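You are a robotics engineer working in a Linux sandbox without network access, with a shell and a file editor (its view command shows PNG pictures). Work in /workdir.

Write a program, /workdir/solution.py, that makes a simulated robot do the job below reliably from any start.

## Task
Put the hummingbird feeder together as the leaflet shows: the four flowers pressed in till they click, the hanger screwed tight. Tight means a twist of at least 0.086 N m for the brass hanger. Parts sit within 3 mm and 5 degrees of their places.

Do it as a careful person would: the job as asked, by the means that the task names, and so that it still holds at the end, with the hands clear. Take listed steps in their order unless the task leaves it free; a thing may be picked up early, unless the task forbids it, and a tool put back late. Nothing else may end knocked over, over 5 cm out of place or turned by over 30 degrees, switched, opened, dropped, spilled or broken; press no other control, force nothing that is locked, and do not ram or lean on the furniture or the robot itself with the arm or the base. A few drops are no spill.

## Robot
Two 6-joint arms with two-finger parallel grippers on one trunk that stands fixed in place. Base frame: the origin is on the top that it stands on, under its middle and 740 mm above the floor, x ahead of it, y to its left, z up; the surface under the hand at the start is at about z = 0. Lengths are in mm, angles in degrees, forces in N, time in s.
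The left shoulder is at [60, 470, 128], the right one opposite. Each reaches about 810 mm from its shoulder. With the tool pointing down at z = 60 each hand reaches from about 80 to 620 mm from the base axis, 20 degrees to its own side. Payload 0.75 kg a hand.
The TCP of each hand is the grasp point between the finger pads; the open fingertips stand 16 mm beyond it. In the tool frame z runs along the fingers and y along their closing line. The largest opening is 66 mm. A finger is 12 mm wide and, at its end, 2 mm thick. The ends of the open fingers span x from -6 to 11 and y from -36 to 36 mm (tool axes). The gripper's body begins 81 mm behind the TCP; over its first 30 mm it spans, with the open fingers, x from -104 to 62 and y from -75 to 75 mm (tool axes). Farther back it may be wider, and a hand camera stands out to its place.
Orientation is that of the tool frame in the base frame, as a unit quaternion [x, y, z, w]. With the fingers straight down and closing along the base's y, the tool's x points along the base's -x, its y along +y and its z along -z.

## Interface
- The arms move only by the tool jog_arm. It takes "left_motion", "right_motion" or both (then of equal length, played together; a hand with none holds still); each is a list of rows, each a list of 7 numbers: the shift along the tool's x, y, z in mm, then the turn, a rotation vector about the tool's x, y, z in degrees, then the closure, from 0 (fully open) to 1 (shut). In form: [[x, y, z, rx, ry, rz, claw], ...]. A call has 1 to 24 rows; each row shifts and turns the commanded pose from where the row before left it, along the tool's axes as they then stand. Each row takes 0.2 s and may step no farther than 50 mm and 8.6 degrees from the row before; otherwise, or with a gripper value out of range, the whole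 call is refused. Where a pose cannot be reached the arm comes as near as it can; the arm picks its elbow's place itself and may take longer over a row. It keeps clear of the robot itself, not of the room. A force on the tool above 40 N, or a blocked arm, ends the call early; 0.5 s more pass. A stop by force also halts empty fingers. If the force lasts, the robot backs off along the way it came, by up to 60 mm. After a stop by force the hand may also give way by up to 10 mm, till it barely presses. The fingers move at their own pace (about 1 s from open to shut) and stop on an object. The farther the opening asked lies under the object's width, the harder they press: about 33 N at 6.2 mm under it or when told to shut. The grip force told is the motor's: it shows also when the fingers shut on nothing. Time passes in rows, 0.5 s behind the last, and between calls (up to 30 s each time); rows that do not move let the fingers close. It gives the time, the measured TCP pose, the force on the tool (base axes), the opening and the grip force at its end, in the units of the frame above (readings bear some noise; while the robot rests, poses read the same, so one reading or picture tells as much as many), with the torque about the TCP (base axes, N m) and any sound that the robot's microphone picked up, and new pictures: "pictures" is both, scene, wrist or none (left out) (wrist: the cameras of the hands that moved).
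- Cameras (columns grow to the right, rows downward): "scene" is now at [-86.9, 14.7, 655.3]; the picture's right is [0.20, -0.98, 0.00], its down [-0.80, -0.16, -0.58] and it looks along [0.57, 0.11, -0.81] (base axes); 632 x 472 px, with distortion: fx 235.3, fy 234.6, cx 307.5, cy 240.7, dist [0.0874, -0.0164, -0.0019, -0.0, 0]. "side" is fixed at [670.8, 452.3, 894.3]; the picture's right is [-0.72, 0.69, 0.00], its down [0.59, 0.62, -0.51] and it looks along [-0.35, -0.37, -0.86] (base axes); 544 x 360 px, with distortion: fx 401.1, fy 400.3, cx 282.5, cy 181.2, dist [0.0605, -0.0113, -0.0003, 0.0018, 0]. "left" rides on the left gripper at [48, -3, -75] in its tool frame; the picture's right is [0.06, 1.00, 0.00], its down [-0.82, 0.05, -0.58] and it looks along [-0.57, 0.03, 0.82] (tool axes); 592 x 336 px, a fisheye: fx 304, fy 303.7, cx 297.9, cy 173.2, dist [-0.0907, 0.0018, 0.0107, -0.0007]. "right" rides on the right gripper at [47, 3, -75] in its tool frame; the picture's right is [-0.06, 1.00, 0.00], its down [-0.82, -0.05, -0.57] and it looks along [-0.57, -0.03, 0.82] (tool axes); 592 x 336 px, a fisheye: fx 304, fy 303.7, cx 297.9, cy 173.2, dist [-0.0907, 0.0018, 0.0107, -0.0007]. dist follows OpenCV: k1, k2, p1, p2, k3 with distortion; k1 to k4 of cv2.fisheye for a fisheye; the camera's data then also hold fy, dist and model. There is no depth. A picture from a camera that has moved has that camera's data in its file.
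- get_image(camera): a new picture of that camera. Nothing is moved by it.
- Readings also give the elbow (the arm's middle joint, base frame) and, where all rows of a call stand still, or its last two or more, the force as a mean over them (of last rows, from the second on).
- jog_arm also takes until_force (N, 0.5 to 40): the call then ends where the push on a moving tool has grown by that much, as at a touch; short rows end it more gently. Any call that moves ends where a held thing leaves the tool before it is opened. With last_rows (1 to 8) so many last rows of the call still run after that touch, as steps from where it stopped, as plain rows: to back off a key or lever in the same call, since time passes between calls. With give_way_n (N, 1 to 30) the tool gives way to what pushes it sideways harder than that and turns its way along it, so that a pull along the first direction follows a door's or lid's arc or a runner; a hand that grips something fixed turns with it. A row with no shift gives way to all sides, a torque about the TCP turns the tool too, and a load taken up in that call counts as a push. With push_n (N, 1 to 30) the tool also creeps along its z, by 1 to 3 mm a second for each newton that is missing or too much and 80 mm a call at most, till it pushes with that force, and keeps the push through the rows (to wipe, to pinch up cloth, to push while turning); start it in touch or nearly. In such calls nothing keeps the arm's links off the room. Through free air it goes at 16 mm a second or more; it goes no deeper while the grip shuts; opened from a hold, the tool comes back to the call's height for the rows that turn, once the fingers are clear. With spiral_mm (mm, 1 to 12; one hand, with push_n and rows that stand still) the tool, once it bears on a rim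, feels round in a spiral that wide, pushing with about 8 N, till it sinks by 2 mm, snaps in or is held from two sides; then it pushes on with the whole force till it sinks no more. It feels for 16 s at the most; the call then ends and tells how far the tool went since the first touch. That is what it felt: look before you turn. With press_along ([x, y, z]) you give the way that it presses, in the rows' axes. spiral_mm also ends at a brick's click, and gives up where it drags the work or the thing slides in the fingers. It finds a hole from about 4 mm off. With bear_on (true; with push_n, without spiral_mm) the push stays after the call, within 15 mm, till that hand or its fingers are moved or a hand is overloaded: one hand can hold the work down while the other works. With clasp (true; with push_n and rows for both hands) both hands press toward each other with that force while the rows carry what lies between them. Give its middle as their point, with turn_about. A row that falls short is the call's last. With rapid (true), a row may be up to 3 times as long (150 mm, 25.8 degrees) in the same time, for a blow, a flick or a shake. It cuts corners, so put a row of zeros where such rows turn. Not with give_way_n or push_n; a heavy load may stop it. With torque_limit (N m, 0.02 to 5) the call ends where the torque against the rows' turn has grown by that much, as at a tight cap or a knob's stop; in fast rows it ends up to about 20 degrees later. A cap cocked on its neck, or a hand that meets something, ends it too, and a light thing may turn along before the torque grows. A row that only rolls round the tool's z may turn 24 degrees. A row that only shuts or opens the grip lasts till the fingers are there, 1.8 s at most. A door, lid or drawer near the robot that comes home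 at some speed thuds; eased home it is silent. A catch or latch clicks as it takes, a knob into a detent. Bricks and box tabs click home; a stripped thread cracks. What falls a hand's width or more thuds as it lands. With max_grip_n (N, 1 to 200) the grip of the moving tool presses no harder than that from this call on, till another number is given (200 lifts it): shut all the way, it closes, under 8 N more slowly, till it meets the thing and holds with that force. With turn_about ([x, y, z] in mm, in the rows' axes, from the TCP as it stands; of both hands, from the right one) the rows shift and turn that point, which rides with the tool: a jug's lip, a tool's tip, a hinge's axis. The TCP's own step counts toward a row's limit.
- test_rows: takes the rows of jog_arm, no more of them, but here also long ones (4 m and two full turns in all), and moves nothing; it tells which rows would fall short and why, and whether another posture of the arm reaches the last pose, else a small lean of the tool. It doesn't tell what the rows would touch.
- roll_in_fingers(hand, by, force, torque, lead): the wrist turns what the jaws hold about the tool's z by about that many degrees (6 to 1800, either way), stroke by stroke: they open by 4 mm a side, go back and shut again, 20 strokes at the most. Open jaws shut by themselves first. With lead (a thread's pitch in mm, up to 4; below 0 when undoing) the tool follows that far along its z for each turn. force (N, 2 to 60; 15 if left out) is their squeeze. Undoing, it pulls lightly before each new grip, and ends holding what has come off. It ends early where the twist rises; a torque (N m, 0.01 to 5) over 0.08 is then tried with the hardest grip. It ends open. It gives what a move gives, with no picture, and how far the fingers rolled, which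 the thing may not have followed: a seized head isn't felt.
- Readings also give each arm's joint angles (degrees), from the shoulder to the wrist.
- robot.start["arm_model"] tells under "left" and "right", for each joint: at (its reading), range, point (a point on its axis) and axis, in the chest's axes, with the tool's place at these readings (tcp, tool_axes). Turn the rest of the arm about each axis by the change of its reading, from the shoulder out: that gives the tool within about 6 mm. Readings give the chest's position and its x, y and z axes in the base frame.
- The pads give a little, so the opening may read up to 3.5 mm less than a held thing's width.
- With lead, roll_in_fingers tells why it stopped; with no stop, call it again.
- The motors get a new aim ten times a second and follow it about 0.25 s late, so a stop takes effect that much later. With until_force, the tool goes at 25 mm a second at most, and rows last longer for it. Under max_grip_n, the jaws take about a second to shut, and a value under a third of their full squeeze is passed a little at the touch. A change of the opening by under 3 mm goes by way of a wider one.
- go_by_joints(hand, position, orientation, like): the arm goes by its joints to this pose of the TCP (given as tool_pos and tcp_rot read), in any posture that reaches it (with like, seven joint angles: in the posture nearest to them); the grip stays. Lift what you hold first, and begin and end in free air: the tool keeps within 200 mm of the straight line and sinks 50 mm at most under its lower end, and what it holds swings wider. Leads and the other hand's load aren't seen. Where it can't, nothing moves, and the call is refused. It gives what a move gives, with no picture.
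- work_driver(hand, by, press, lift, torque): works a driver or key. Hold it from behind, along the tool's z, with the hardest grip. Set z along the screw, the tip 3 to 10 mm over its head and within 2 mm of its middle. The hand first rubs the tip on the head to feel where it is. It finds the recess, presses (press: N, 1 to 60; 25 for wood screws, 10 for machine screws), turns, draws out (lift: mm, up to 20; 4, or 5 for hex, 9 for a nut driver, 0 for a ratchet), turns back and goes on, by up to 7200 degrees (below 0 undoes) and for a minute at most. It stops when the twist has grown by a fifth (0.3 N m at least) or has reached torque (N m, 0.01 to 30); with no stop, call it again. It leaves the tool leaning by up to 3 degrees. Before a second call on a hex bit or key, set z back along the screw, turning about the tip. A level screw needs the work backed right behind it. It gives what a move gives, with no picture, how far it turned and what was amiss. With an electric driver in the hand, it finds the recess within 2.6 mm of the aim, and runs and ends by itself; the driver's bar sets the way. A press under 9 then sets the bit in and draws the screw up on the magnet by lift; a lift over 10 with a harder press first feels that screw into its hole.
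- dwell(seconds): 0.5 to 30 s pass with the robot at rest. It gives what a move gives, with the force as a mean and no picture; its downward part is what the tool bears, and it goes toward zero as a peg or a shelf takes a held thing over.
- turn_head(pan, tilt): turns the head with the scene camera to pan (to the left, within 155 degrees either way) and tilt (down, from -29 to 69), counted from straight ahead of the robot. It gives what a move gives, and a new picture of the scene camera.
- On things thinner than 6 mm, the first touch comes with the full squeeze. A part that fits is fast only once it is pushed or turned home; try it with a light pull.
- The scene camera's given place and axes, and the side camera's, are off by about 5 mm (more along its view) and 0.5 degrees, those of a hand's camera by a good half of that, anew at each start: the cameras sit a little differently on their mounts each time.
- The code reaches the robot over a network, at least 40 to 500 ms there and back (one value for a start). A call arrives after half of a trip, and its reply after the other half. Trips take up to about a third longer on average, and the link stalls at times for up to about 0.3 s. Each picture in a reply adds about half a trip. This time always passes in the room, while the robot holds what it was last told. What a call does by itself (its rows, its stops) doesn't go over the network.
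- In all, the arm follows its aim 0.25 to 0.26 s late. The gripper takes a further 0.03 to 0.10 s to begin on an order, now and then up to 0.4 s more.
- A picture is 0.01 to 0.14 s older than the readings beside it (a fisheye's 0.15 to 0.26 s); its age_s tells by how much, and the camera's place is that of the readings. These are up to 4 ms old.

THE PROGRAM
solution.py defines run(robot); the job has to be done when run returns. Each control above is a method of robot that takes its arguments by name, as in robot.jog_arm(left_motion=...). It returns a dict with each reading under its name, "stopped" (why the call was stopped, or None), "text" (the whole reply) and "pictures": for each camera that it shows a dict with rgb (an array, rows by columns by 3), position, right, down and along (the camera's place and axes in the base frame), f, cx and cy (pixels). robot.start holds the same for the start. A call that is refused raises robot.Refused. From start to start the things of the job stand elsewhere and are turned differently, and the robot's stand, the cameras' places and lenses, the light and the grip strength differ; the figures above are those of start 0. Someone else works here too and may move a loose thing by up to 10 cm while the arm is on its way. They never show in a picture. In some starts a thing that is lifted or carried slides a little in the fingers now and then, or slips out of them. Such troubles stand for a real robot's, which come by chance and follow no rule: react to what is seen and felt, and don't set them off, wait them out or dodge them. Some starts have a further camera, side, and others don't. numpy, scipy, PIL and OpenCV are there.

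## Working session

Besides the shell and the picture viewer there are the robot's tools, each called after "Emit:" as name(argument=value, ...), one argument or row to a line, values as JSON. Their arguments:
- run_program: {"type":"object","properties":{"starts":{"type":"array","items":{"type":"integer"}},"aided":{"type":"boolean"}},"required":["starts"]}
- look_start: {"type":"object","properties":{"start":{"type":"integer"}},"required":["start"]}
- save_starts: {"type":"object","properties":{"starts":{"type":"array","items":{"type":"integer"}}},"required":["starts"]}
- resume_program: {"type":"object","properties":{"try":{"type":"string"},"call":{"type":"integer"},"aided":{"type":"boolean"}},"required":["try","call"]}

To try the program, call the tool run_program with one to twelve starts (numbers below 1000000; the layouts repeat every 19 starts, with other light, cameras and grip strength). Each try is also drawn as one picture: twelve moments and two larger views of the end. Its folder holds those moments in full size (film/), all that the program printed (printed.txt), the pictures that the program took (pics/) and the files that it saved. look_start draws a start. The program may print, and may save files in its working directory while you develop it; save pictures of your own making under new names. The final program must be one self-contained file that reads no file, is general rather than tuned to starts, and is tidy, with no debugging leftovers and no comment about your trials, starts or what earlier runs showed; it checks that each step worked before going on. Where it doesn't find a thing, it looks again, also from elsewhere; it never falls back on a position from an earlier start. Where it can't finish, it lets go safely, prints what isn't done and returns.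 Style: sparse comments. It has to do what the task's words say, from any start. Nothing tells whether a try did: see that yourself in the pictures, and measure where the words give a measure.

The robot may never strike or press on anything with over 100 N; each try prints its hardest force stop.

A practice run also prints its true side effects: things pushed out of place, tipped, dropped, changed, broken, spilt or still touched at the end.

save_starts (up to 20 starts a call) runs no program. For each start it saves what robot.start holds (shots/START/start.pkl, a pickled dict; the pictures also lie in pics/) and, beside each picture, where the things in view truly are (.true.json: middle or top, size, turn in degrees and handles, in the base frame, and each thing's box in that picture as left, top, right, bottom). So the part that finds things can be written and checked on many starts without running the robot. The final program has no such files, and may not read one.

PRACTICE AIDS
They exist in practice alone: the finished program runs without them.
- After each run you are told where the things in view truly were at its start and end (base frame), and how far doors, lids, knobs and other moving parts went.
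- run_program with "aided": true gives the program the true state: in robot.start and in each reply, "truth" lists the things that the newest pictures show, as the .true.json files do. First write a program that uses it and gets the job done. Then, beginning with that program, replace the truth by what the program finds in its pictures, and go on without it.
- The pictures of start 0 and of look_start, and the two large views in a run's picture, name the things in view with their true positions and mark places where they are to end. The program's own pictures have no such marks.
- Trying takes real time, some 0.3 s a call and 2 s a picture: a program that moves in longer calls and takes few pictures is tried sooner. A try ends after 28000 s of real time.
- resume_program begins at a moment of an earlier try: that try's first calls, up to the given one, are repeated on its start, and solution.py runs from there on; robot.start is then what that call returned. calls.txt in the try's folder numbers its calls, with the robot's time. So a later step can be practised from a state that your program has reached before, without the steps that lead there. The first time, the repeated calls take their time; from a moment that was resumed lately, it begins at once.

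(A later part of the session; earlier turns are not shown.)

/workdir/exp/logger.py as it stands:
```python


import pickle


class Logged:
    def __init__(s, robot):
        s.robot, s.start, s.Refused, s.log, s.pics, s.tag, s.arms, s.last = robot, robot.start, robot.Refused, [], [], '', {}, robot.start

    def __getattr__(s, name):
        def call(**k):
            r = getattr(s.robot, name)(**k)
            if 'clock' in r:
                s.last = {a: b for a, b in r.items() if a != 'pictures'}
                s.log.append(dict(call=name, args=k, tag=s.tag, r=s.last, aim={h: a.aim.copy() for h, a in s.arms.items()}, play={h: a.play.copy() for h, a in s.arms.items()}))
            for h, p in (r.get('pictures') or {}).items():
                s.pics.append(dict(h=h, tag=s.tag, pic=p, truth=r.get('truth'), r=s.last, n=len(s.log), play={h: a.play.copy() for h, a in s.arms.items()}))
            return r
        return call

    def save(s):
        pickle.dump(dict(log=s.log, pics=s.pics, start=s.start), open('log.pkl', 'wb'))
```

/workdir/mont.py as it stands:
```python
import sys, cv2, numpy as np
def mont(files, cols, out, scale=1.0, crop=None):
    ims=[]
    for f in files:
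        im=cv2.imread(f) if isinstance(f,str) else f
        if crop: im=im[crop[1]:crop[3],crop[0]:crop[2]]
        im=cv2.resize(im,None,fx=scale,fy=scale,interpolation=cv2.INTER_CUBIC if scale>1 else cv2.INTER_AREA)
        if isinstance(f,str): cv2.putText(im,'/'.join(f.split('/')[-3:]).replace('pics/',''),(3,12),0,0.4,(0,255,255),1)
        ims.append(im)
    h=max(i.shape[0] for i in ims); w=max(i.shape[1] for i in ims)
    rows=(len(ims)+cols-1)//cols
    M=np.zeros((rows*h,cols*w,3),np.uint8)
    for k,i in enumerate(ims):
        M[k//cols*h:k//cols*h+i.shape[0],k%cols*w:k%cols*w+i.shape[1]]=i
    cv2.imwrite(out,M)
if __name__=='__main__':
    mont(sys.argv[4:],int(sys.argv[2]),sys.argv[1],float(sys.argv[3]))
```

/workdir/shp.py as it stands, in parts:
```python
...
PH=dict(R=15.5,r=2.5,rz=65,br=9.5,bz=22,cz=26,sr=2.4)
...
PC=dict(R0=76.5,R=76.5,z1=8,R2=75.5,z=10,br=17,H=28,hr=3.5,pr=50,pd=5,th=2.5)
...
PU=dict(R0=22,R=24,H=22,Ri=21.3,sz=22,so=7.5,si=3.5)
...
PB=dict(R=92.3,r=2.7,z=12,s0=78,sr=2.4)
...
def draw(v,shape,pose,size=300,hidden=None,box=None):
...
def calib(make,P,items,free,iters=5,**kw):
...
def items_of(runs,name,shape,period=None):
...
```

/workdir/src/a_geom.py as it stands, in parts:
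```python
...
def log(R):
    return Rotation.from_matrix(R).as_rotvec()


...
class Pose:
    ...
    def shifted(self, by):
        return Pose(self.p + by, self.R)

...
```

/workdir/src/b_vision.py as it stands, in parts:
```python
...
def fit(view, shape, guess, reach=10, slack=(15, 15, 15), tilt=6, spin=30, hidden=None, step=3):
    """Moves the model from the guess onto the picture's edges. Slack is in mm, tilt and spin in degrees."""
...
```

Emit:
run_program(
  starts=[16,7,26,22],
  aided=true,
)

```text
start 16: the program ran to its end; ended at 250 s after 111 calls; force stops 0; side effects: none; picture: runs/006_start16/film.png
truly, at the start (base frame, mm): feeder basin middle [270.0, 27.0, 39.0], turned -166.0 degrees; feeder cover middle [366.0, 266.0, 14.0], turned 25.0 degrees; ant guard cup middle [195.0, 350.0, 11.0], turned -38.0 degrees; brass hanger middle [204.0, -259.0, 7.0], turned 124.0 degrees; feeder flower middle [521.0, -314.0, 12.0], turned -24.0 degrees; feeder flower middle [114.0, -92.0, 12.0], turned -85.0 degrees; feeder flower middle [504.0, -111.0, 12.0], turned -17.0 degrees; feeder flower middle [383.0, -393.0, 12.0], turned -28.0 degrees; drying board middle [320.0, -230.0, 14.0], turned -90.0 degrees; feeder leaflet middle [666.0, 159.0, 133.0], turned -91.0 degrees
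truly, at the end (base frame, mm): feeder basin middle [270.0, 27.0, 39.0], turned -166.0 degrees; feeder cover middle [366.0, 266.0, 14.0], turned 25.0 degrees; ant guard cup middle [195.0, 350.0, 11.0], turned -38.0 degrees; brass hanger middle [204.0, -259.0, 7.0], turned 124.0 degrees; feeder flower middle [521.0, -314.0, 12.0], turned -24.0 degrees; feeder flower middle [150.0, -134.0, 12.0], turned -85.0 degrees; feeder flower middle [504.0, -111.0, 12.0], turned -17.0 degrees; feeder flower middle [383.0, -393.0, 12.0], turned -28.0 degrees; drying board middle [320.0, -230.0, 14.0], turned -90.0 degrees; feeder leaflet middle [666.0, 159.0, 133.0], turned -91.0 degrees
.  ] [ 0.04 -0.09  0.06 -0.04 -0.07  0.02] [-0.1  0.1  0.1]
wrist [ 0.   -0.    0.    0.28  0.11  0.  ] [-0.07  0.02 -0.02  0.23 -0.06 -0.03] [0.5 0.3 0. ]
wrist [-0.    0.   -0.   -0.44  0.14  0.  ] [ 0.   -0.07 -0.01 -0.29  0.01 -0.05] [-0.7 -0.8  0.4]
wrist [ 0.   -0.    0.    0.01  0.01  0.  ] [ 0.   -0.    0.02 -0.01 -0.03  0.  ] [ 0.  -0.  -0.1]
wrist [-0.    0.    0.    0.29 -0.31  0.  ] [ 0.11  0.05  0.02 -0.07 -0.3   0.13] [ 1.1 -0.4 -0.3]
wrist [-0.   -0.    0.    0.36  0.38 -0.  ] [ 0.13 -0.    0.02 -0.16  0.15  0.14] [-0.5  0.3 -0.1]
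wrist [-0.   -0.    0.    0.22  0.34 -0.  ] [ 0.09 -0.02  0.02  0.33  0.29  0.13] [-0.1  1.9  0. ]
wrist [-0.    0.    0.    0.46 -0.35 -0.  ] [-0.07  0.02 -0.05 -0.06 -0.03 -0.16] [ 0.  -0.6  0.2]
wrist [ 0.   -0.    0.   -0.48  0.17  0.  ] [ 0.08 -0.03  0.04  0.03 -0.34  0.17] [ 1.1 -0.1 -0.1]
wrist [ 0.    0.    0.   -0.25  0.27 -0.  ] [-0.07  0.01 -0.03 -0.06  0.23 -0.09] [-0.8 -0.1  0.1]
wrist [ 0.   -0.    0.   -0.34 -0.12 -0.  ] [-0.02  0.01  0.01  0.2  -0.12 -0.03] [ 0.7  0.3 -0.1]
wrist [ 0.   -0.   -0.   -0.49 -0.24 -0.  ] [ 0.04  0.02  0.01 -0.08  0.25  0.  ] [-0.8  0.4 -0.1]
wrist [-0.    0.   -0.    0.23  0.15 -0.  ] [-0.02  0.01 -0.05 -0.09  0.1  -0.01] [-0.4 -0.2  0.2]
wrist [ 0.    0.    0.   -0.16  0.04 -0.  ] [ 0.03 -0.07  0.1  -0.26 -0.07  0.  ] [-0.6 -0.5 -0.2]
wrist [ 0.   -0.   -0.   -0.43 -0.24  0.  ] [-0.05  0.05 -0.06  0.26 -0.12  0.06] [1.  0.2 0.1]
wrist [ 0.   -0.   -0.   -0.08  0.16 -0.  ] [ 0.01 -0.03  0.04  0.08 -0.18 -0.11] [ 0.5  0.  -0.1]
all [ 0.09  0.34  0.23 -0.13 -0.05 -0.13] [-0.02 -0.26  0.28 -0.08  0.01  0.08] [-1.4  0.5 -0.3]
all [-0.39 -0.3  -0.22 -0.19 -0.19  0.08] [ 0.07 -0.29  0.26 -0.31  0.01  0.49] [-1.7  0.2  0. ]
all [0.47 0.27 0.29 0.26 0.1  0.42] [-0.22  0.13 -0.13  0.49  0.08 -0.11] [ 0.7  0.4 -0. ]
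all [ 0.19  0.   -0.42 -0.01 -0.29 -0.37] [ 0.13  0.28  0.25 -0.06 -0.14  0.  ] [ 0.5  0.2 -2.6]
all [ 0.01  0.29 -0.2   0.27  0.03 -0.35] [-0.   -0.24  0.05 -0.24 -0.17  0.01] [-0.5 -0.7  0.9]
all [ 0.46 -0.1  -0.2   0.35 -0.38  0.23] [-0.15 -0.01  0.09  0.12  0.09 -0.24] [-0.7  0.1 -0.4]
all [-0.31 -0.11 -0.27  0.34 -0.11  0.47] [ 0.15  0.06 -0.2  -0.04  0.15  0.06] [0.5 0.3 0.8]
all [ 0.13  0.19  0.02 -0.19 -0.1   0.44] [ 0.05  0.03 -0.04 -0.2  -0.34  0.06] [ 0.9 -1.1  0.1]
all [-0.3   0.49  0.26 -0.14  0.14 -0.12] [-0.36 -0.23  0.1   0.11  0.16 -0.08] [-1.9 -0.4  0.5]
all [-0.12  0.   -0.48 -0.01  0.47 -0.21] [ 0.05  0.19  0.19 -0.04  0.13  0.25] [-0.5  0.4 -1.9]

start 7: the program ran to its end; ended at 241 s after 116 calls; force stops 0; side effects: none; picture: runs/006_start7/film.png
truly, at the start (base frame, mm): feeder basin middle [218.0, 49.0, 39.0], turned -102.0 degrees; feeder cover middle [316.0, 280.0, 14.0], turned -101.0 degrees; ant guard cup middle [143.0, 259.0, 11.0], turned 160.0 degrees; brass hanger middle [237.0, -204.0, 58.0], turned 92.0 degrees; feeder flower middle [547.0, -119.0, 12.0], turned 24.0 degrees; feeder flower middle [409.0, -61.0, 12.0], turned 84.0 degrees; feeder flower middle [240.0, -124.0, 12.0], turned 91.0 degrees; feeder flower middle [384.0, 0.0, 12.0], turned 168.0 degrees; feeder leaflet middle [584.0, 268.0, 133.0], turned -86.0 degrees; drying board middle [283.0, -272.0, 14.0], turned -90.0 degrees
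truly, at the end (base frame, mm): feeder basin middle [218.0, 49.0, 39.0], turned -102.0 degrees; feeder cover middle [316.0, 280.0, 14.0], turned -101.0 degrees; ant guard cup middle [143.0, 259.0, 11.0], turned 160.0 degrees; brass hanger middle [237.0, -204.0, 58.0], turned 92.0 degrees; feeder flower middle [547.0, -119.0, 12.0], turned 24.0 degrees; feeder flower middle [409.0, -61.0, 12.0], turned 84.0 degrees; feeder flower middle [240.0, -124.0, 12.0], turned 91.0 degrees; feeder flower middle [384.0, 0.0, 12.0], turned 168.0 degrees; drying board middle [283.0, -272.0, 14.0], turned -90.0 degrees; feeder leaflet middle [584.0, 268.0, 133.0], turned -86.0 degrees
] [ 0.04 -0.02  0.   -0.2  -0.05  0.13] [-0.2 -0.5  0.1]
wrist [ 0.   -0.    0.    0.28  0.11  0.  ] [ 0.    0.04 -0.03  0.43  0.04 -0.3 ] [ 0.8  1.3 -0.1]
wrist [-0.    0.   -0.   -0.44  0.14  0.  ] [ 0.09 -0.12  0.05 -0.13 -0.03  0.06] [-0.3  0.1  0.3]
wrist [ 0.   -0.    0.    0.01  0.01  0.  ] [-0.02  0.01 -0.03 -0.01  0.01 -0.02] [ 0.  -0.1  0.1]
wrist [-0.    0.    0.    0.29 -0.31  0.  ] [-0.17  0.09 -0.06 -0.04 -0.11 -0.15] [ 0.2 -1.2 -0.1]
wrist [-0.   -0.    0.    0.36  0.38 -0.  ] [ 0.07  0.03 -0.03 -0.1   0.07  0.2 ] [-0.1  0.   0. ]
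wrist [-0.   -0.    0.    0.22  0.34 -0.  ] [ 0.04 -0.05  0.08  0.11 -0.02  0.06] [ 0.1  0.6 -0.2]
wrist [-0.    0.    0.    0.46 -0.35 -0.  ] [ 0.03  0.05 -0.02 -0.15  0.25 -0.06] [-0.8  0.1 -0.1]
wrist [ 0.   -0.    0.   -0.48  0.17  0.  ] [-0.11 -0.01  0.01  0.12 -0.26 -0.01] [ 0.7 -0.5 -0. ]
wrist [ 0.    0.    0.   -0.25  0.27 -0.  ] [ 0.12 -0.04  0.02 -0.05  0.24  0.1 ] [-0.6  0.8  0.1]
wrist [ 0.   -0.    0.   -0.34 -0.12 -0.  ] [-0.11 -0.01 -0.03  0.03 -0.44 -0.12] [ 1.2 -1.2  0.2]
wrist [ 0.   -0.   -0.   -0.49 -0.24 -0.  ] [ 0.05  0.06 -0.07 -0.08  0.29  0.01] [-0.6  0.3  0.1]
wrist [-0.    0.   -0.    0.23  0.15 -0.  ] [-0.   -0.04  0.05  0.07  0.02  0.01] [-0.2  0.4 -0.1]
wrist [ 0.    0.    0.   -0.16  0.04 -0.  ] [ 0.02 -0.01  0.01  0.16 -0.04  0.02] [ 0.4  0.5 -0. ]
wrist [ 0.   -0.   -0.   -0.43 -0.24  0.  ] [ 0.01 -0.03  0.05  0.   -0.19 -0.01] [ 0.4 -0.2 -0.1]
wrist [ 0.   -0.   -0.   -0.08  0.16 -0.  ] [-0.08 -0.   -0.02 -0.07  0.3   0.02] [-1.2  0.   0.1]
all [ 0.09  0.34  0.23 -0.13 -0.05 -0.13] [ 0.02 -0.23  0.37 -0.05 -0.36  0.13] [-0.4  0.2 -0.9]
all [-0.39 -0.3  -0.22 -0.19 -0.19  0.08] [-0.2   0.12  0.05  0.02  0.15  0.23] [-0.9 -0.5 -0.8]
all [0.47 0.27 0.29 0.26 0.1  0.42] [-0.16 -0.04 -0.22  0.26  0.08  0.15] [ 0.4 -0.   1.3]
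all [ 0.19  0.   -0.42 -0.01 -0.29 -0.37] [ 0.16  0.05  0.32 -0.06  0.02 -0.31] [-0.6  1.  -1.9]
all [ 0.01  0.29 -0.2   0.27  0.03 -0.35] [-0.02 -0.13  0.14 -0.21 -0.22 -0.11] [-0.4 -0.7 -0.1]
all [ 0.46 -0.1  -0.2   0.35 -0.38  0.23] [-0.07 -0.14  0.03 -0.02  0.06  0.29] [-0.7  0.   0.5]
all [-0.31 -0.11 -0.27  0.34 -0.11  0.47] [-0.15  0.04 -0.23  0.28  0.11 -0.33] [0.5 0.  1. ]
all [ 0.13  0.19  0.02 -0.19 -0.1   0.44] [ 0.13  0.11 -0.09 -0.33 -0.17  0.36] [ 0.6 -1.1 -0. ]
all [-0.3   0.49  0.26 -0.14  0.14 -0.12] [ 0.07  0.05 -0.19 -0.05  0.2  -0.23] [0.1 0.1 0.7]
all [-0.12  0.   -0.48 -0.01  0.47 -0.21] [-0.22  0.21  0.16  0.05  0.2  -0.24] [-1.1 -0.3 -1.8]

start 26: the program ran to its end; ended at 255 s after 116 calls; force stops 0; side effects: none; picture: runs/006_start26/film.png
truly, at the start (base frame, mm): feeder basin middle [218.0, 49.0, 39.0], turned -102.0 degrees; feeder cover middle [316.0, 280.0, 14.0], turned -101.0 degrees; ant guard cup middle [143.0, 259.0, 11.0], turned 160.0 degrees; brass hanger middle [237.0, -204.0, 58.0], turned 92.0 degrees; feeder flower middle [547.0, -119.0, 12.0], turned 24.0 degrees; feeder flower middle [409.0, -61.0, 12.0], turned 84.0 degrees; feeder flower middle [240.0, -125.0, 12.0], turned 91.0 degrees; feeder flower middle [384.0, 0.0, 12.0], turned 168.0 degrees; drying board middle [283.0, -272.0, 14.0], turned -90.0 degrees; feeder leaflet middle [584.0, 268.0, 133.0], turned -86.0 degrees
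truly, at the end (base frame, mm): feeder basin middle [218.0, 49.0, 39.0], turned -102.0 degrees; feeder cover middle [316.0, 280.0, 14.0], turned -101.0 degrees; ant guard cup middle [143.0, 259.0, 11.0], turned 160.0 degrees; brass hanger middle [237.0, -204.0, 58.0], turned 92.0 degrees; feeder flower middle [547.0, -119.0, 12.0], turned 24.0 degrees; feeder flower middle [409.0, -61.0, 12.0], turned 84.0 degrees; feeder flower middle [240.0, -125.0, 12.0], turned 91.0 degrees; feeder flower middle [384.0, 0.0, 12.0], turned 168.0 degrees; drying board middle [283.0, -272.0, 14.0], turned -90.0 degrees; feeder leaflet middle [584.0, 268.0, 133.0], turned -86.0 degrees
.34  0.  ] [ 0.    0.   -0.02  0.22  0.36 -0.  ] [-0.6  1.3  0.1]
wrist [ 0.   -0.    0.    0.28  0.11  0.  ] [ 0.04  0.05 -0.04 -0.18 -0.06  0.04] [ 0.1 -0.6  0. ]
wrist [-0.    0.   -0.   -0.44  0.14  0.  ] [ 0.06  0.01 -0.08 -0.04  0.04  0.03] [0.2 0.  0.4]
wrist [ 0.   -0.    0.    0.01  0.01  0.  ] [-0.03 -0.01 -0.01 -0.17  0.04 -0.04] [-0.5 -0.5  0.1]
wrist [-0.    0.    0.    0.29 -0.31  0.  ] [-0.05 -0.06  0.05  0.12 -0.1  -0.02] [0.2 0.1 0. ]
wrist [-0.   -0.    0.    0.36  0.38 -0.  ] [ 0.02 -0.05  0.04 -0.1   0.07  0.03] [-0.6  0.   0. ]
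wrist [-0.   -0.    0.    0.22  0.34 -0.  ] [ 0.09  0.02 -0.01 -0.28 -0.24  0.2 ] [ 0.5 -1.  -0. ]
wrist [-0.    0.    0.    0.46 -0.35 -0.  ] [ 0.04  0.05 -0.05  0.36  0.33 -0.26] [0.  1.7 0. ]
wrist [ 0.   -0.    0.   -0.48  0.17  0.  ] [-0.08 -0.    0.01 -0.19 -0.19 -0.12] [-0.  -1.2 -0. ]
wrist [ 0.    0.    0.   -0.25  0.27 -0.  ] [ 0.04  0.02 -0.02  0.19 -0.17  0.04] [ 1.1  0.4 -0. ]
wrist [ 0.   -0.    0.   -0.34 -0.12 -0.  ] [ 0.04 -0.09  0.06 -0.08  0.16  0.01] [-0.8  0.4  0.1]
wrist [ 0.   -0.   -0.   -0.49 -0.24 -0.  ] [-0.07  0.01 -0.04 -0.15 -0.01  0.01] [-0.3 -0.8  0.2]
wrist [-0.    0.   -0.    0.23  0.15 -0.  ] [ 0.05  0.06 -0.02  0.16  0.05  0.07] [ 0.4  0.7 -0.2]
wrist [ 0.    0.    0.   -0.16  0.04 -0.  ] [ 0.01 -0.05  0.07 -0.19 -0.15 -0.01] [-0.2 -0.6 -0.1]
wrist [ 0.   -0.   -0.   -0.43 -0.24  0.  ] [-0.07  0.01  0.01  0.2  -0.07 -0.08] [ 0.4  0.2 -0.1]
wrist [ 0.   -0.   -0.   -0.08  0.16 -0.  ] [-0.02 -0.03 -0.03 -0.04  0.09 -0.03] [-0.4 -0.1  0.3]
all [ 0.09  0.34  0.23 -0.13 -0.05 -0.13] [ 0.03 -0.32  0.26 -0.01 -0.    0.25] [-1.2  0.9  0.1]
all [-0.39 -0.3  -0.22 -0.19 -0.19  0.08] [ 0.07  0.    0.18 -0.24  0.12  0.38] [-1.1  0.1 -0.9]
all [0.47 0.27 0.29 0.26 0.1  0.42] [-0.43 -0.02 -0.22  0.36  0.11 -0.11] [-0.2 -0.7  1.2]
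all [ 0.19  0.   -0.42 -0.01 -0.29 -0.37] [-0.05  0.19 -0.02  0.16  0.08 -0.4 ] [ 0.3  0.2 -0.8]
all [ 0.01  0.29 -0.2   0.27  0.03 -0.35] [ 0.3   0.02  0.11 -0.42 -0.2   0.43] [ 0.3 -0.3 -0.6]
all [ 0.46 -0.1  -0.2   0.35 -0.38  0.23] [-0.12 -0.05  0.07  0.27  0.1   0.02] [-0.4  0.7 -0.2]
all [-0.31 -0.11 -0.27  0.34 -0.11  0.47] [ 0.1  -0.08 -0.07  0.08 -0.05 -0.21] [0.6 0.5 0.7]
all [ 0.13  0.19  0.02 -0.19 -0.1   0.44] [-0.12 -0.05 -0.01 -0.23 -0.03  0.24] [-0.7 -1.2  0.3]
all [-0.3   0.49  0.26 -0.14  0.14 -0.12] [ 0.15 -0.02 -0.08 -0.08  0.01 -0.15] [0.4 0.2 0.5]
all [-0.12  0.   -0.48 -0.01  0.47 -0.21] [-0.08  0.22  0.21 -0.1   0.18 -0.  ] [-1.1 -0.2 -2.1]

start 22: the program ran to its end; ended at 217 s after 111 calls; force stops 0; side effects: none; picture: runs/006_start22/film.png
truly, at the start (base frame, mm): feeder basin middle [412.0, 108.0, 39.0], turned 106.0 degrees; feeder cover middle [366.0, 336.0, 14.0], turned -11.0 degrees; ant guard cup middle [229.0, 131.0, 11.0], turned -50.0 degrees; brass hanger middle [492.0, -130.0, 58.0], turned -130.0 degrees; feeder flower middle [176.0, -215.0, 12.0], turned -58.0 degrees; feeder flower middle [481.0, -51.0, 12.0], turned 12.0 degrees; feeder flower middle [196.0, 10.0, 12.0], turned 7.0 degrees; feeder flower middle [249.0, 30.0, 12.0], turned -80.0 degrees; drying board middle [429.0, -213.0, 14.0], turned -112.0 degrees; feeder leaflet middle [679.0, 279.0, 133.0], turned -86.0 degrees
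truly, at the end (base frame, mm): feeder basin middle [412.0, 108.0, 39.0], turned 106.0 degrees; feeder cover middle [366.0, 336.0, 14.0], turned -11.0 degrees; ant guard cup middle [229.0, 131.0, 11.0], turned -50.0 degrees; brass hanger middle [492.0, -130.0, 58.0], turned -130.0 degrees; feeder flower middle [176.0, -215.0, 12.0], turned -58.0 degrees; feeder flower middle [481.0, -51.0, 12.0], turned 12.0 degrees; feeder flower middle [196.0, 10.0, 12.0], turned 7.0 degrees; feeder flower middle [249.0, 30.0, 12.0], turned -80.0 degrees; drying board middle [429.0, -213.0, 14.0], turned -112.0 degrees; feeder leaflet middle [679.0, 279.0, 133.0], turned -86.0 degrees
 -0.34  0.  ] [ 0.04 -0.02  0.01 -0.17  0.11  0.01] [-0.6 -0.1  0.1]
wrist [ 0.   -0.    0.    0.28  0.11  0.  ] [-0.18  0.11  0.03  0.28 -0.05 -0.26] [ 0.3 -0.  -0.7]
wrist [-0.    0.   -0.   -0.44  0.14  0.  ] [-0.01 -0.15  0.16 -0.13 -0.1  -0.04] [-0.7 -0.2 -0.1]
wrist [ 0.   -0.    0.    0.01  0.01  0.  ] [ 0.03  0.01 -0.02 -0.17  0.04  0.02] [-0.3 -0.3  0.1]
wrist [-0.    0.    0.    0.29 -0.31  0.  ] [-0.    0.   -0.    0.05 -0.02  0.02] [0.2 0.1 0. ]
wrist [-0.   -0.    0.    0.36  0.38 -0.  ] [-0.03 -0.05  0.05 -0.09  0.06 -0.02] [-0.6 -0.2 -0.1]
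wrist [-0.   -0.    0.    0.22  0.34 -0.  ] [-0.03  0.06 -0.08  0.02  0.37 -0.02] [-0.8  0.4  0.1]
wrist [-0.    0.    0.    0.46 -0.35 -0.  ] [-0.06 -0.04  0.03 -0.02  0.09 -0.14] [-0.6 -0.   0. ]
wrist [ 0.   -0.    0.   -0.48  0.17  0.  ] [ 0.03 -0.04  0.01  0.12 -0.24  0.  ] [0.9 0.1 0.1]
wrist [ 0.    0.    0.   -0.25  0.27 -0.  ] [ 0.09  0.08 -0.05 -0.22 -0.19  0.17] [ 0.7 -0.8 -0.1]
wrist [ 0.   -0.    0.   -0.34 -0.12 -0.  ] [-0.1  -0.06  0.05  0.36 -0.13 -0.21] [ 0.5  0.6 -0. ]
wrist [ 0.   -0.   -0.   -0.49 -0.24 -0.  ] [ 0.02 -0.04  0.13 -0.41 -0.14  0.2 ] [-0.7 -1.1 -0.4]
wrist [-0.    0.   -0.    0.23  0.15 -0.  ] [ 0.01  0.04 -0.04 -0.02  0.38  0.01] [-1.   0.6  0. ]
wrist [ 0.    0.    0.   -0.16  0.04 -0.  ] [ 0.    0.    0.    0.16 -0.04  0.  ] [ 0.4  0.4 -0. ]
wrist [ 0.   -0.   -0.   -0.43 -0.24  0.  ] [-0.01 -0.08  0.05 -0.1  -0.18  0.08] [ 0.1 -0.5  0.1]
wrist [ 0.   -0.   -0.   -0.08  0.16 -0.  ] [ 0.05  0.06 -0.1   0.03  0.38 -0.08] [-0.6  0.7  0.2]
all [ 0.09  0.34  0.23 -0.13 -0.05 -0.13] [-0.16  0.16  0.07  0.11 -0.49  0.09] [ 1.4 -1.2 -1.1]
all [-0.39 -0.3  -0.22 -0.19 -0.19  0.08] [-0.21  0.01  0.12  0.14 -0.01  0.23] [-0.6 -0.2 -0.7]
all [0.47 0.27 0.29 0.26 0.1  0.42] [-0.32  0.14 -0.02 -0.1   0.28 -0.02] [-1.5 -1.2 -0.5]
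all [ 0.19  0.   -0.42 -0.01 -0.29 -0.37] [ 0.09  0.12  0.43  0.15 -0.71 -0.24] [ 1.7  0.1 -2.8]
all [ 0.01  0.29 -0.2   0.27  0.03 -0.35] [ 0.07 -0.26 -0.27 -0.24  0.17  0.07] [-0.5 -0.3  2.7]
all [ 0.46 -0.1  -0.2   0.35 -0.38  0.23] [ 0.14  0.03 -0.08  0.1   0.23  0.39] [0.1 1.1 0.3]
all [-0.31 -0.11 -0.27  0.34 -0.11  0.47] [ 0.23 -0.02 -0.02 -0.1   0.14 -0.32] [0.  0.8 0.2]
all [ 0.13  0.19  0.02 -0.19 -0.1   0.44] [-0.22  0.09 -0.05 -0.07 -0.17 -0.2 ] [ 0.1 -1.5 -0.1]
all [-0.3   0.49  0.26 -0.14  0.14 -0.12] [-0.14 -0.07  0.06 -0.04  0.08  0.13] [-1.  -0.4  0. ]
all [-0.12  0.   -0.48 -0.01  0.47 -0.21] [0.11 0.1  0.14 0.02 0.18 0.19] [-0.4  0.9 -1.2]
```

```bash
cd /workdir; ls runs; cat runs/*_start26/printed.txt | cut -c1-200
```

```text
002_start2
003_start2
003_start5
005_start12
005_start16
006_start16
006_start22
006_start26
006_start7
wrist [ 0.    0.   -0.    0.45 -0.19 -0.  ] [ 0.    0.17 -0.06  0.25 -0.16 -0.07] [ 1.4  0.1 -0.5]
wrist [ 0.   -0.    0.   -0.47  0.25  0.  ] [-0.03  0.06 -0.05 -0.09  0.19  0.05] [-0.6 -0.2 -0. ]
wrist [-0.    0.   -0.   -0.05 -0.37 -0.  ] [ 0.08 -0.03  0.06 -0.19 -0.36  0.07] [ 0.7 -0.8 -0.2]
wrist [-0.   -0.    0.   -0.22 -0.01  0.  ] [-0.06 -0.01 -0.01  0.28 -0.06 -0.06] [0.6 0.5 0.1]
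wrist [ 0.    0.    0.   -0.22 -0.34  0.  ] [ 0.    0.   -0.02  0.22  0.36 -0.  ] [-0.6  1.3  0.1]
wrist [ 0.   -0.    0.    0.28  0.11  0.  ] [ 0.04  0.05 -0.04 -0.18 -0.06  0.04] [ 0.1 -0.6  0. ]
wrist [-0.    0.   -0.   -0.44  0.14  0.  ] [ 0.06  0.01 -0.08 -0.04  0.04  0.03] [0.2 0.  0.4]
wrist [ 0.   -0.    0.    0.01  0.01  0.  ] [-0.03 -0.01 -0.01 -0.17  0.04 -0.04] [-0.5 -0.5  0.1]
wrist [-0.    0.    0.    0.29 -0.31  0.  ] [-0.05 -0.06  0.05  0.12 -0.1  -0.02] [0.2 0.1 0. ]
wrist [-0.   -0.    0.    0.36  0.38 -0.  ] [ 0.02 -0.05  0.04 -0.1   0.07  0.03] [-0.6  0.   0. ]
wrist [-0.   -0.    0.    0.22  0.34 -0.  ] [ 0.09  0.02 -0.01 -0.28 -0.24  0.2 ] [ 0.5 -1.  -0. ]
wrist [-0.    0.    0.    0.46 -0.35 -0.  ] [ 0.04  0.05 -0.05  0.36  0.33 -0.26] [0.  1.7 0. ]
wrist [ 0.   -0.    0.   -0.48  0.17  0.  ] [-0.08 -0.    0.01 -0.19 -0.19 -0.12] [-0.  -1.2 -0. ]
wrist [ 0.    0.    0.   -0.25  0.27 -0.  ] [ 0.04  0.02 -0.02  0.19 -0.17  0.04] [ 1.1  0.4 -0. ]
wrist [ 0.   -0.    0.   -0.34 -0.12 -0.  ] [ 0.04 -0.09  0.06 -0.08  0.16  0.01] [-0.8  0.4  0.1]
wrist [ 0.   -0.   -0.   -0.49 -0.24 -0.  ] [-0.07  0.01 -0.04 -0.15 -0.01  0.01] [-0.3 -0.8  0.2]
wrist [-0.    0.   -0.    0.23  0.15 -0.  ] [ 0.05  0.06 -0.02  0.16  0.05  0.07] [ 0.4  0.7 -0.2]
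wrist [ 0.    0.    0.   -0.16  0.04 -0.  ] [ 0.01 -0.05  0.07 -0.19 -0.15 -0.01] [-0.2 -0.6 -0.1]
wrist [ 0.   -0.   -0.   -0.43 -0.24  0.  ] [-0.07  0.01  0.01  0.2  -0.07 -0.08] [ 0.4  0.2 -0.1]
wrist [ 0.   -0.   -0.   -0.08  0.16 -0.  ] [-0.02 -0.03 -0.03 -0.04  0.09 -0.03] [-0.4 -0.1  0.3]
all [ 0.09  0.34  0.23 -0.13 -0.05 -0.13] [ 0.03 -0.32  0.26 -0.01 -0.    0.25] [-1.2  0.9  0.1]
all [-0.39 -0.3  -0.22 -0.19 -0.19  0.08] [ 0.07  0.    0.18 -0.24  0.12  0.38] [-1.1  0.1 -0.9]
all [0.47 0.27 0.29 0.26 0.1  0.42] [-0.43 -0.02 -0.22  0.36  0.11 -0.11] [-0.2 -0.7  1.2]
all [ 0.19  0.   -0.42 -0.01 -0.29 -0.37] [-0.05  0.19 -0.02  0.16  0.08 -0.4 ] [ 0.3  0.2 -0.8]
all [ 0.01  0.29 -0.2   0.27  0.03 -0.35] [ 0.3   0.02  0.11 -0.42 -0.2   0.43] [ 0.3 -0.3 -0.6]
all [ 0.46 -0.1  -0.2   0.35 -0.38  0.23] [-0.12 -0.05  0.07  0.27  0.1   0.02] [-0.4  0.7 -0.2]
all [-0.31 -0.11 -0.27  0.34 -0.11  0.47] [ 0.1  -0.08 -0.07  0.08 -0.05 -0.21] [0.6 0.5 0.7]
all [ 0.13  0.19  0.02 -0.19 -0.1   0.44] [-0.12 -0.05 -0.01 -0.23 -0.03  0.24] [-0.7 -1.2  0.3]
all [-0.3   0.49  0.26 -0.14  0.14 -0.12] [ 0.15 -0.02 -0.08 -0.08  0.01 -0.15] [0.4 0.2 0.5]
all [-0.12  0.   -0.48 -0.01  0.47 -0.21] [-0.08  0.22  0.21 -0.1   0.18 -0.  ] [-1.1 -0.2 -2.1]
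```

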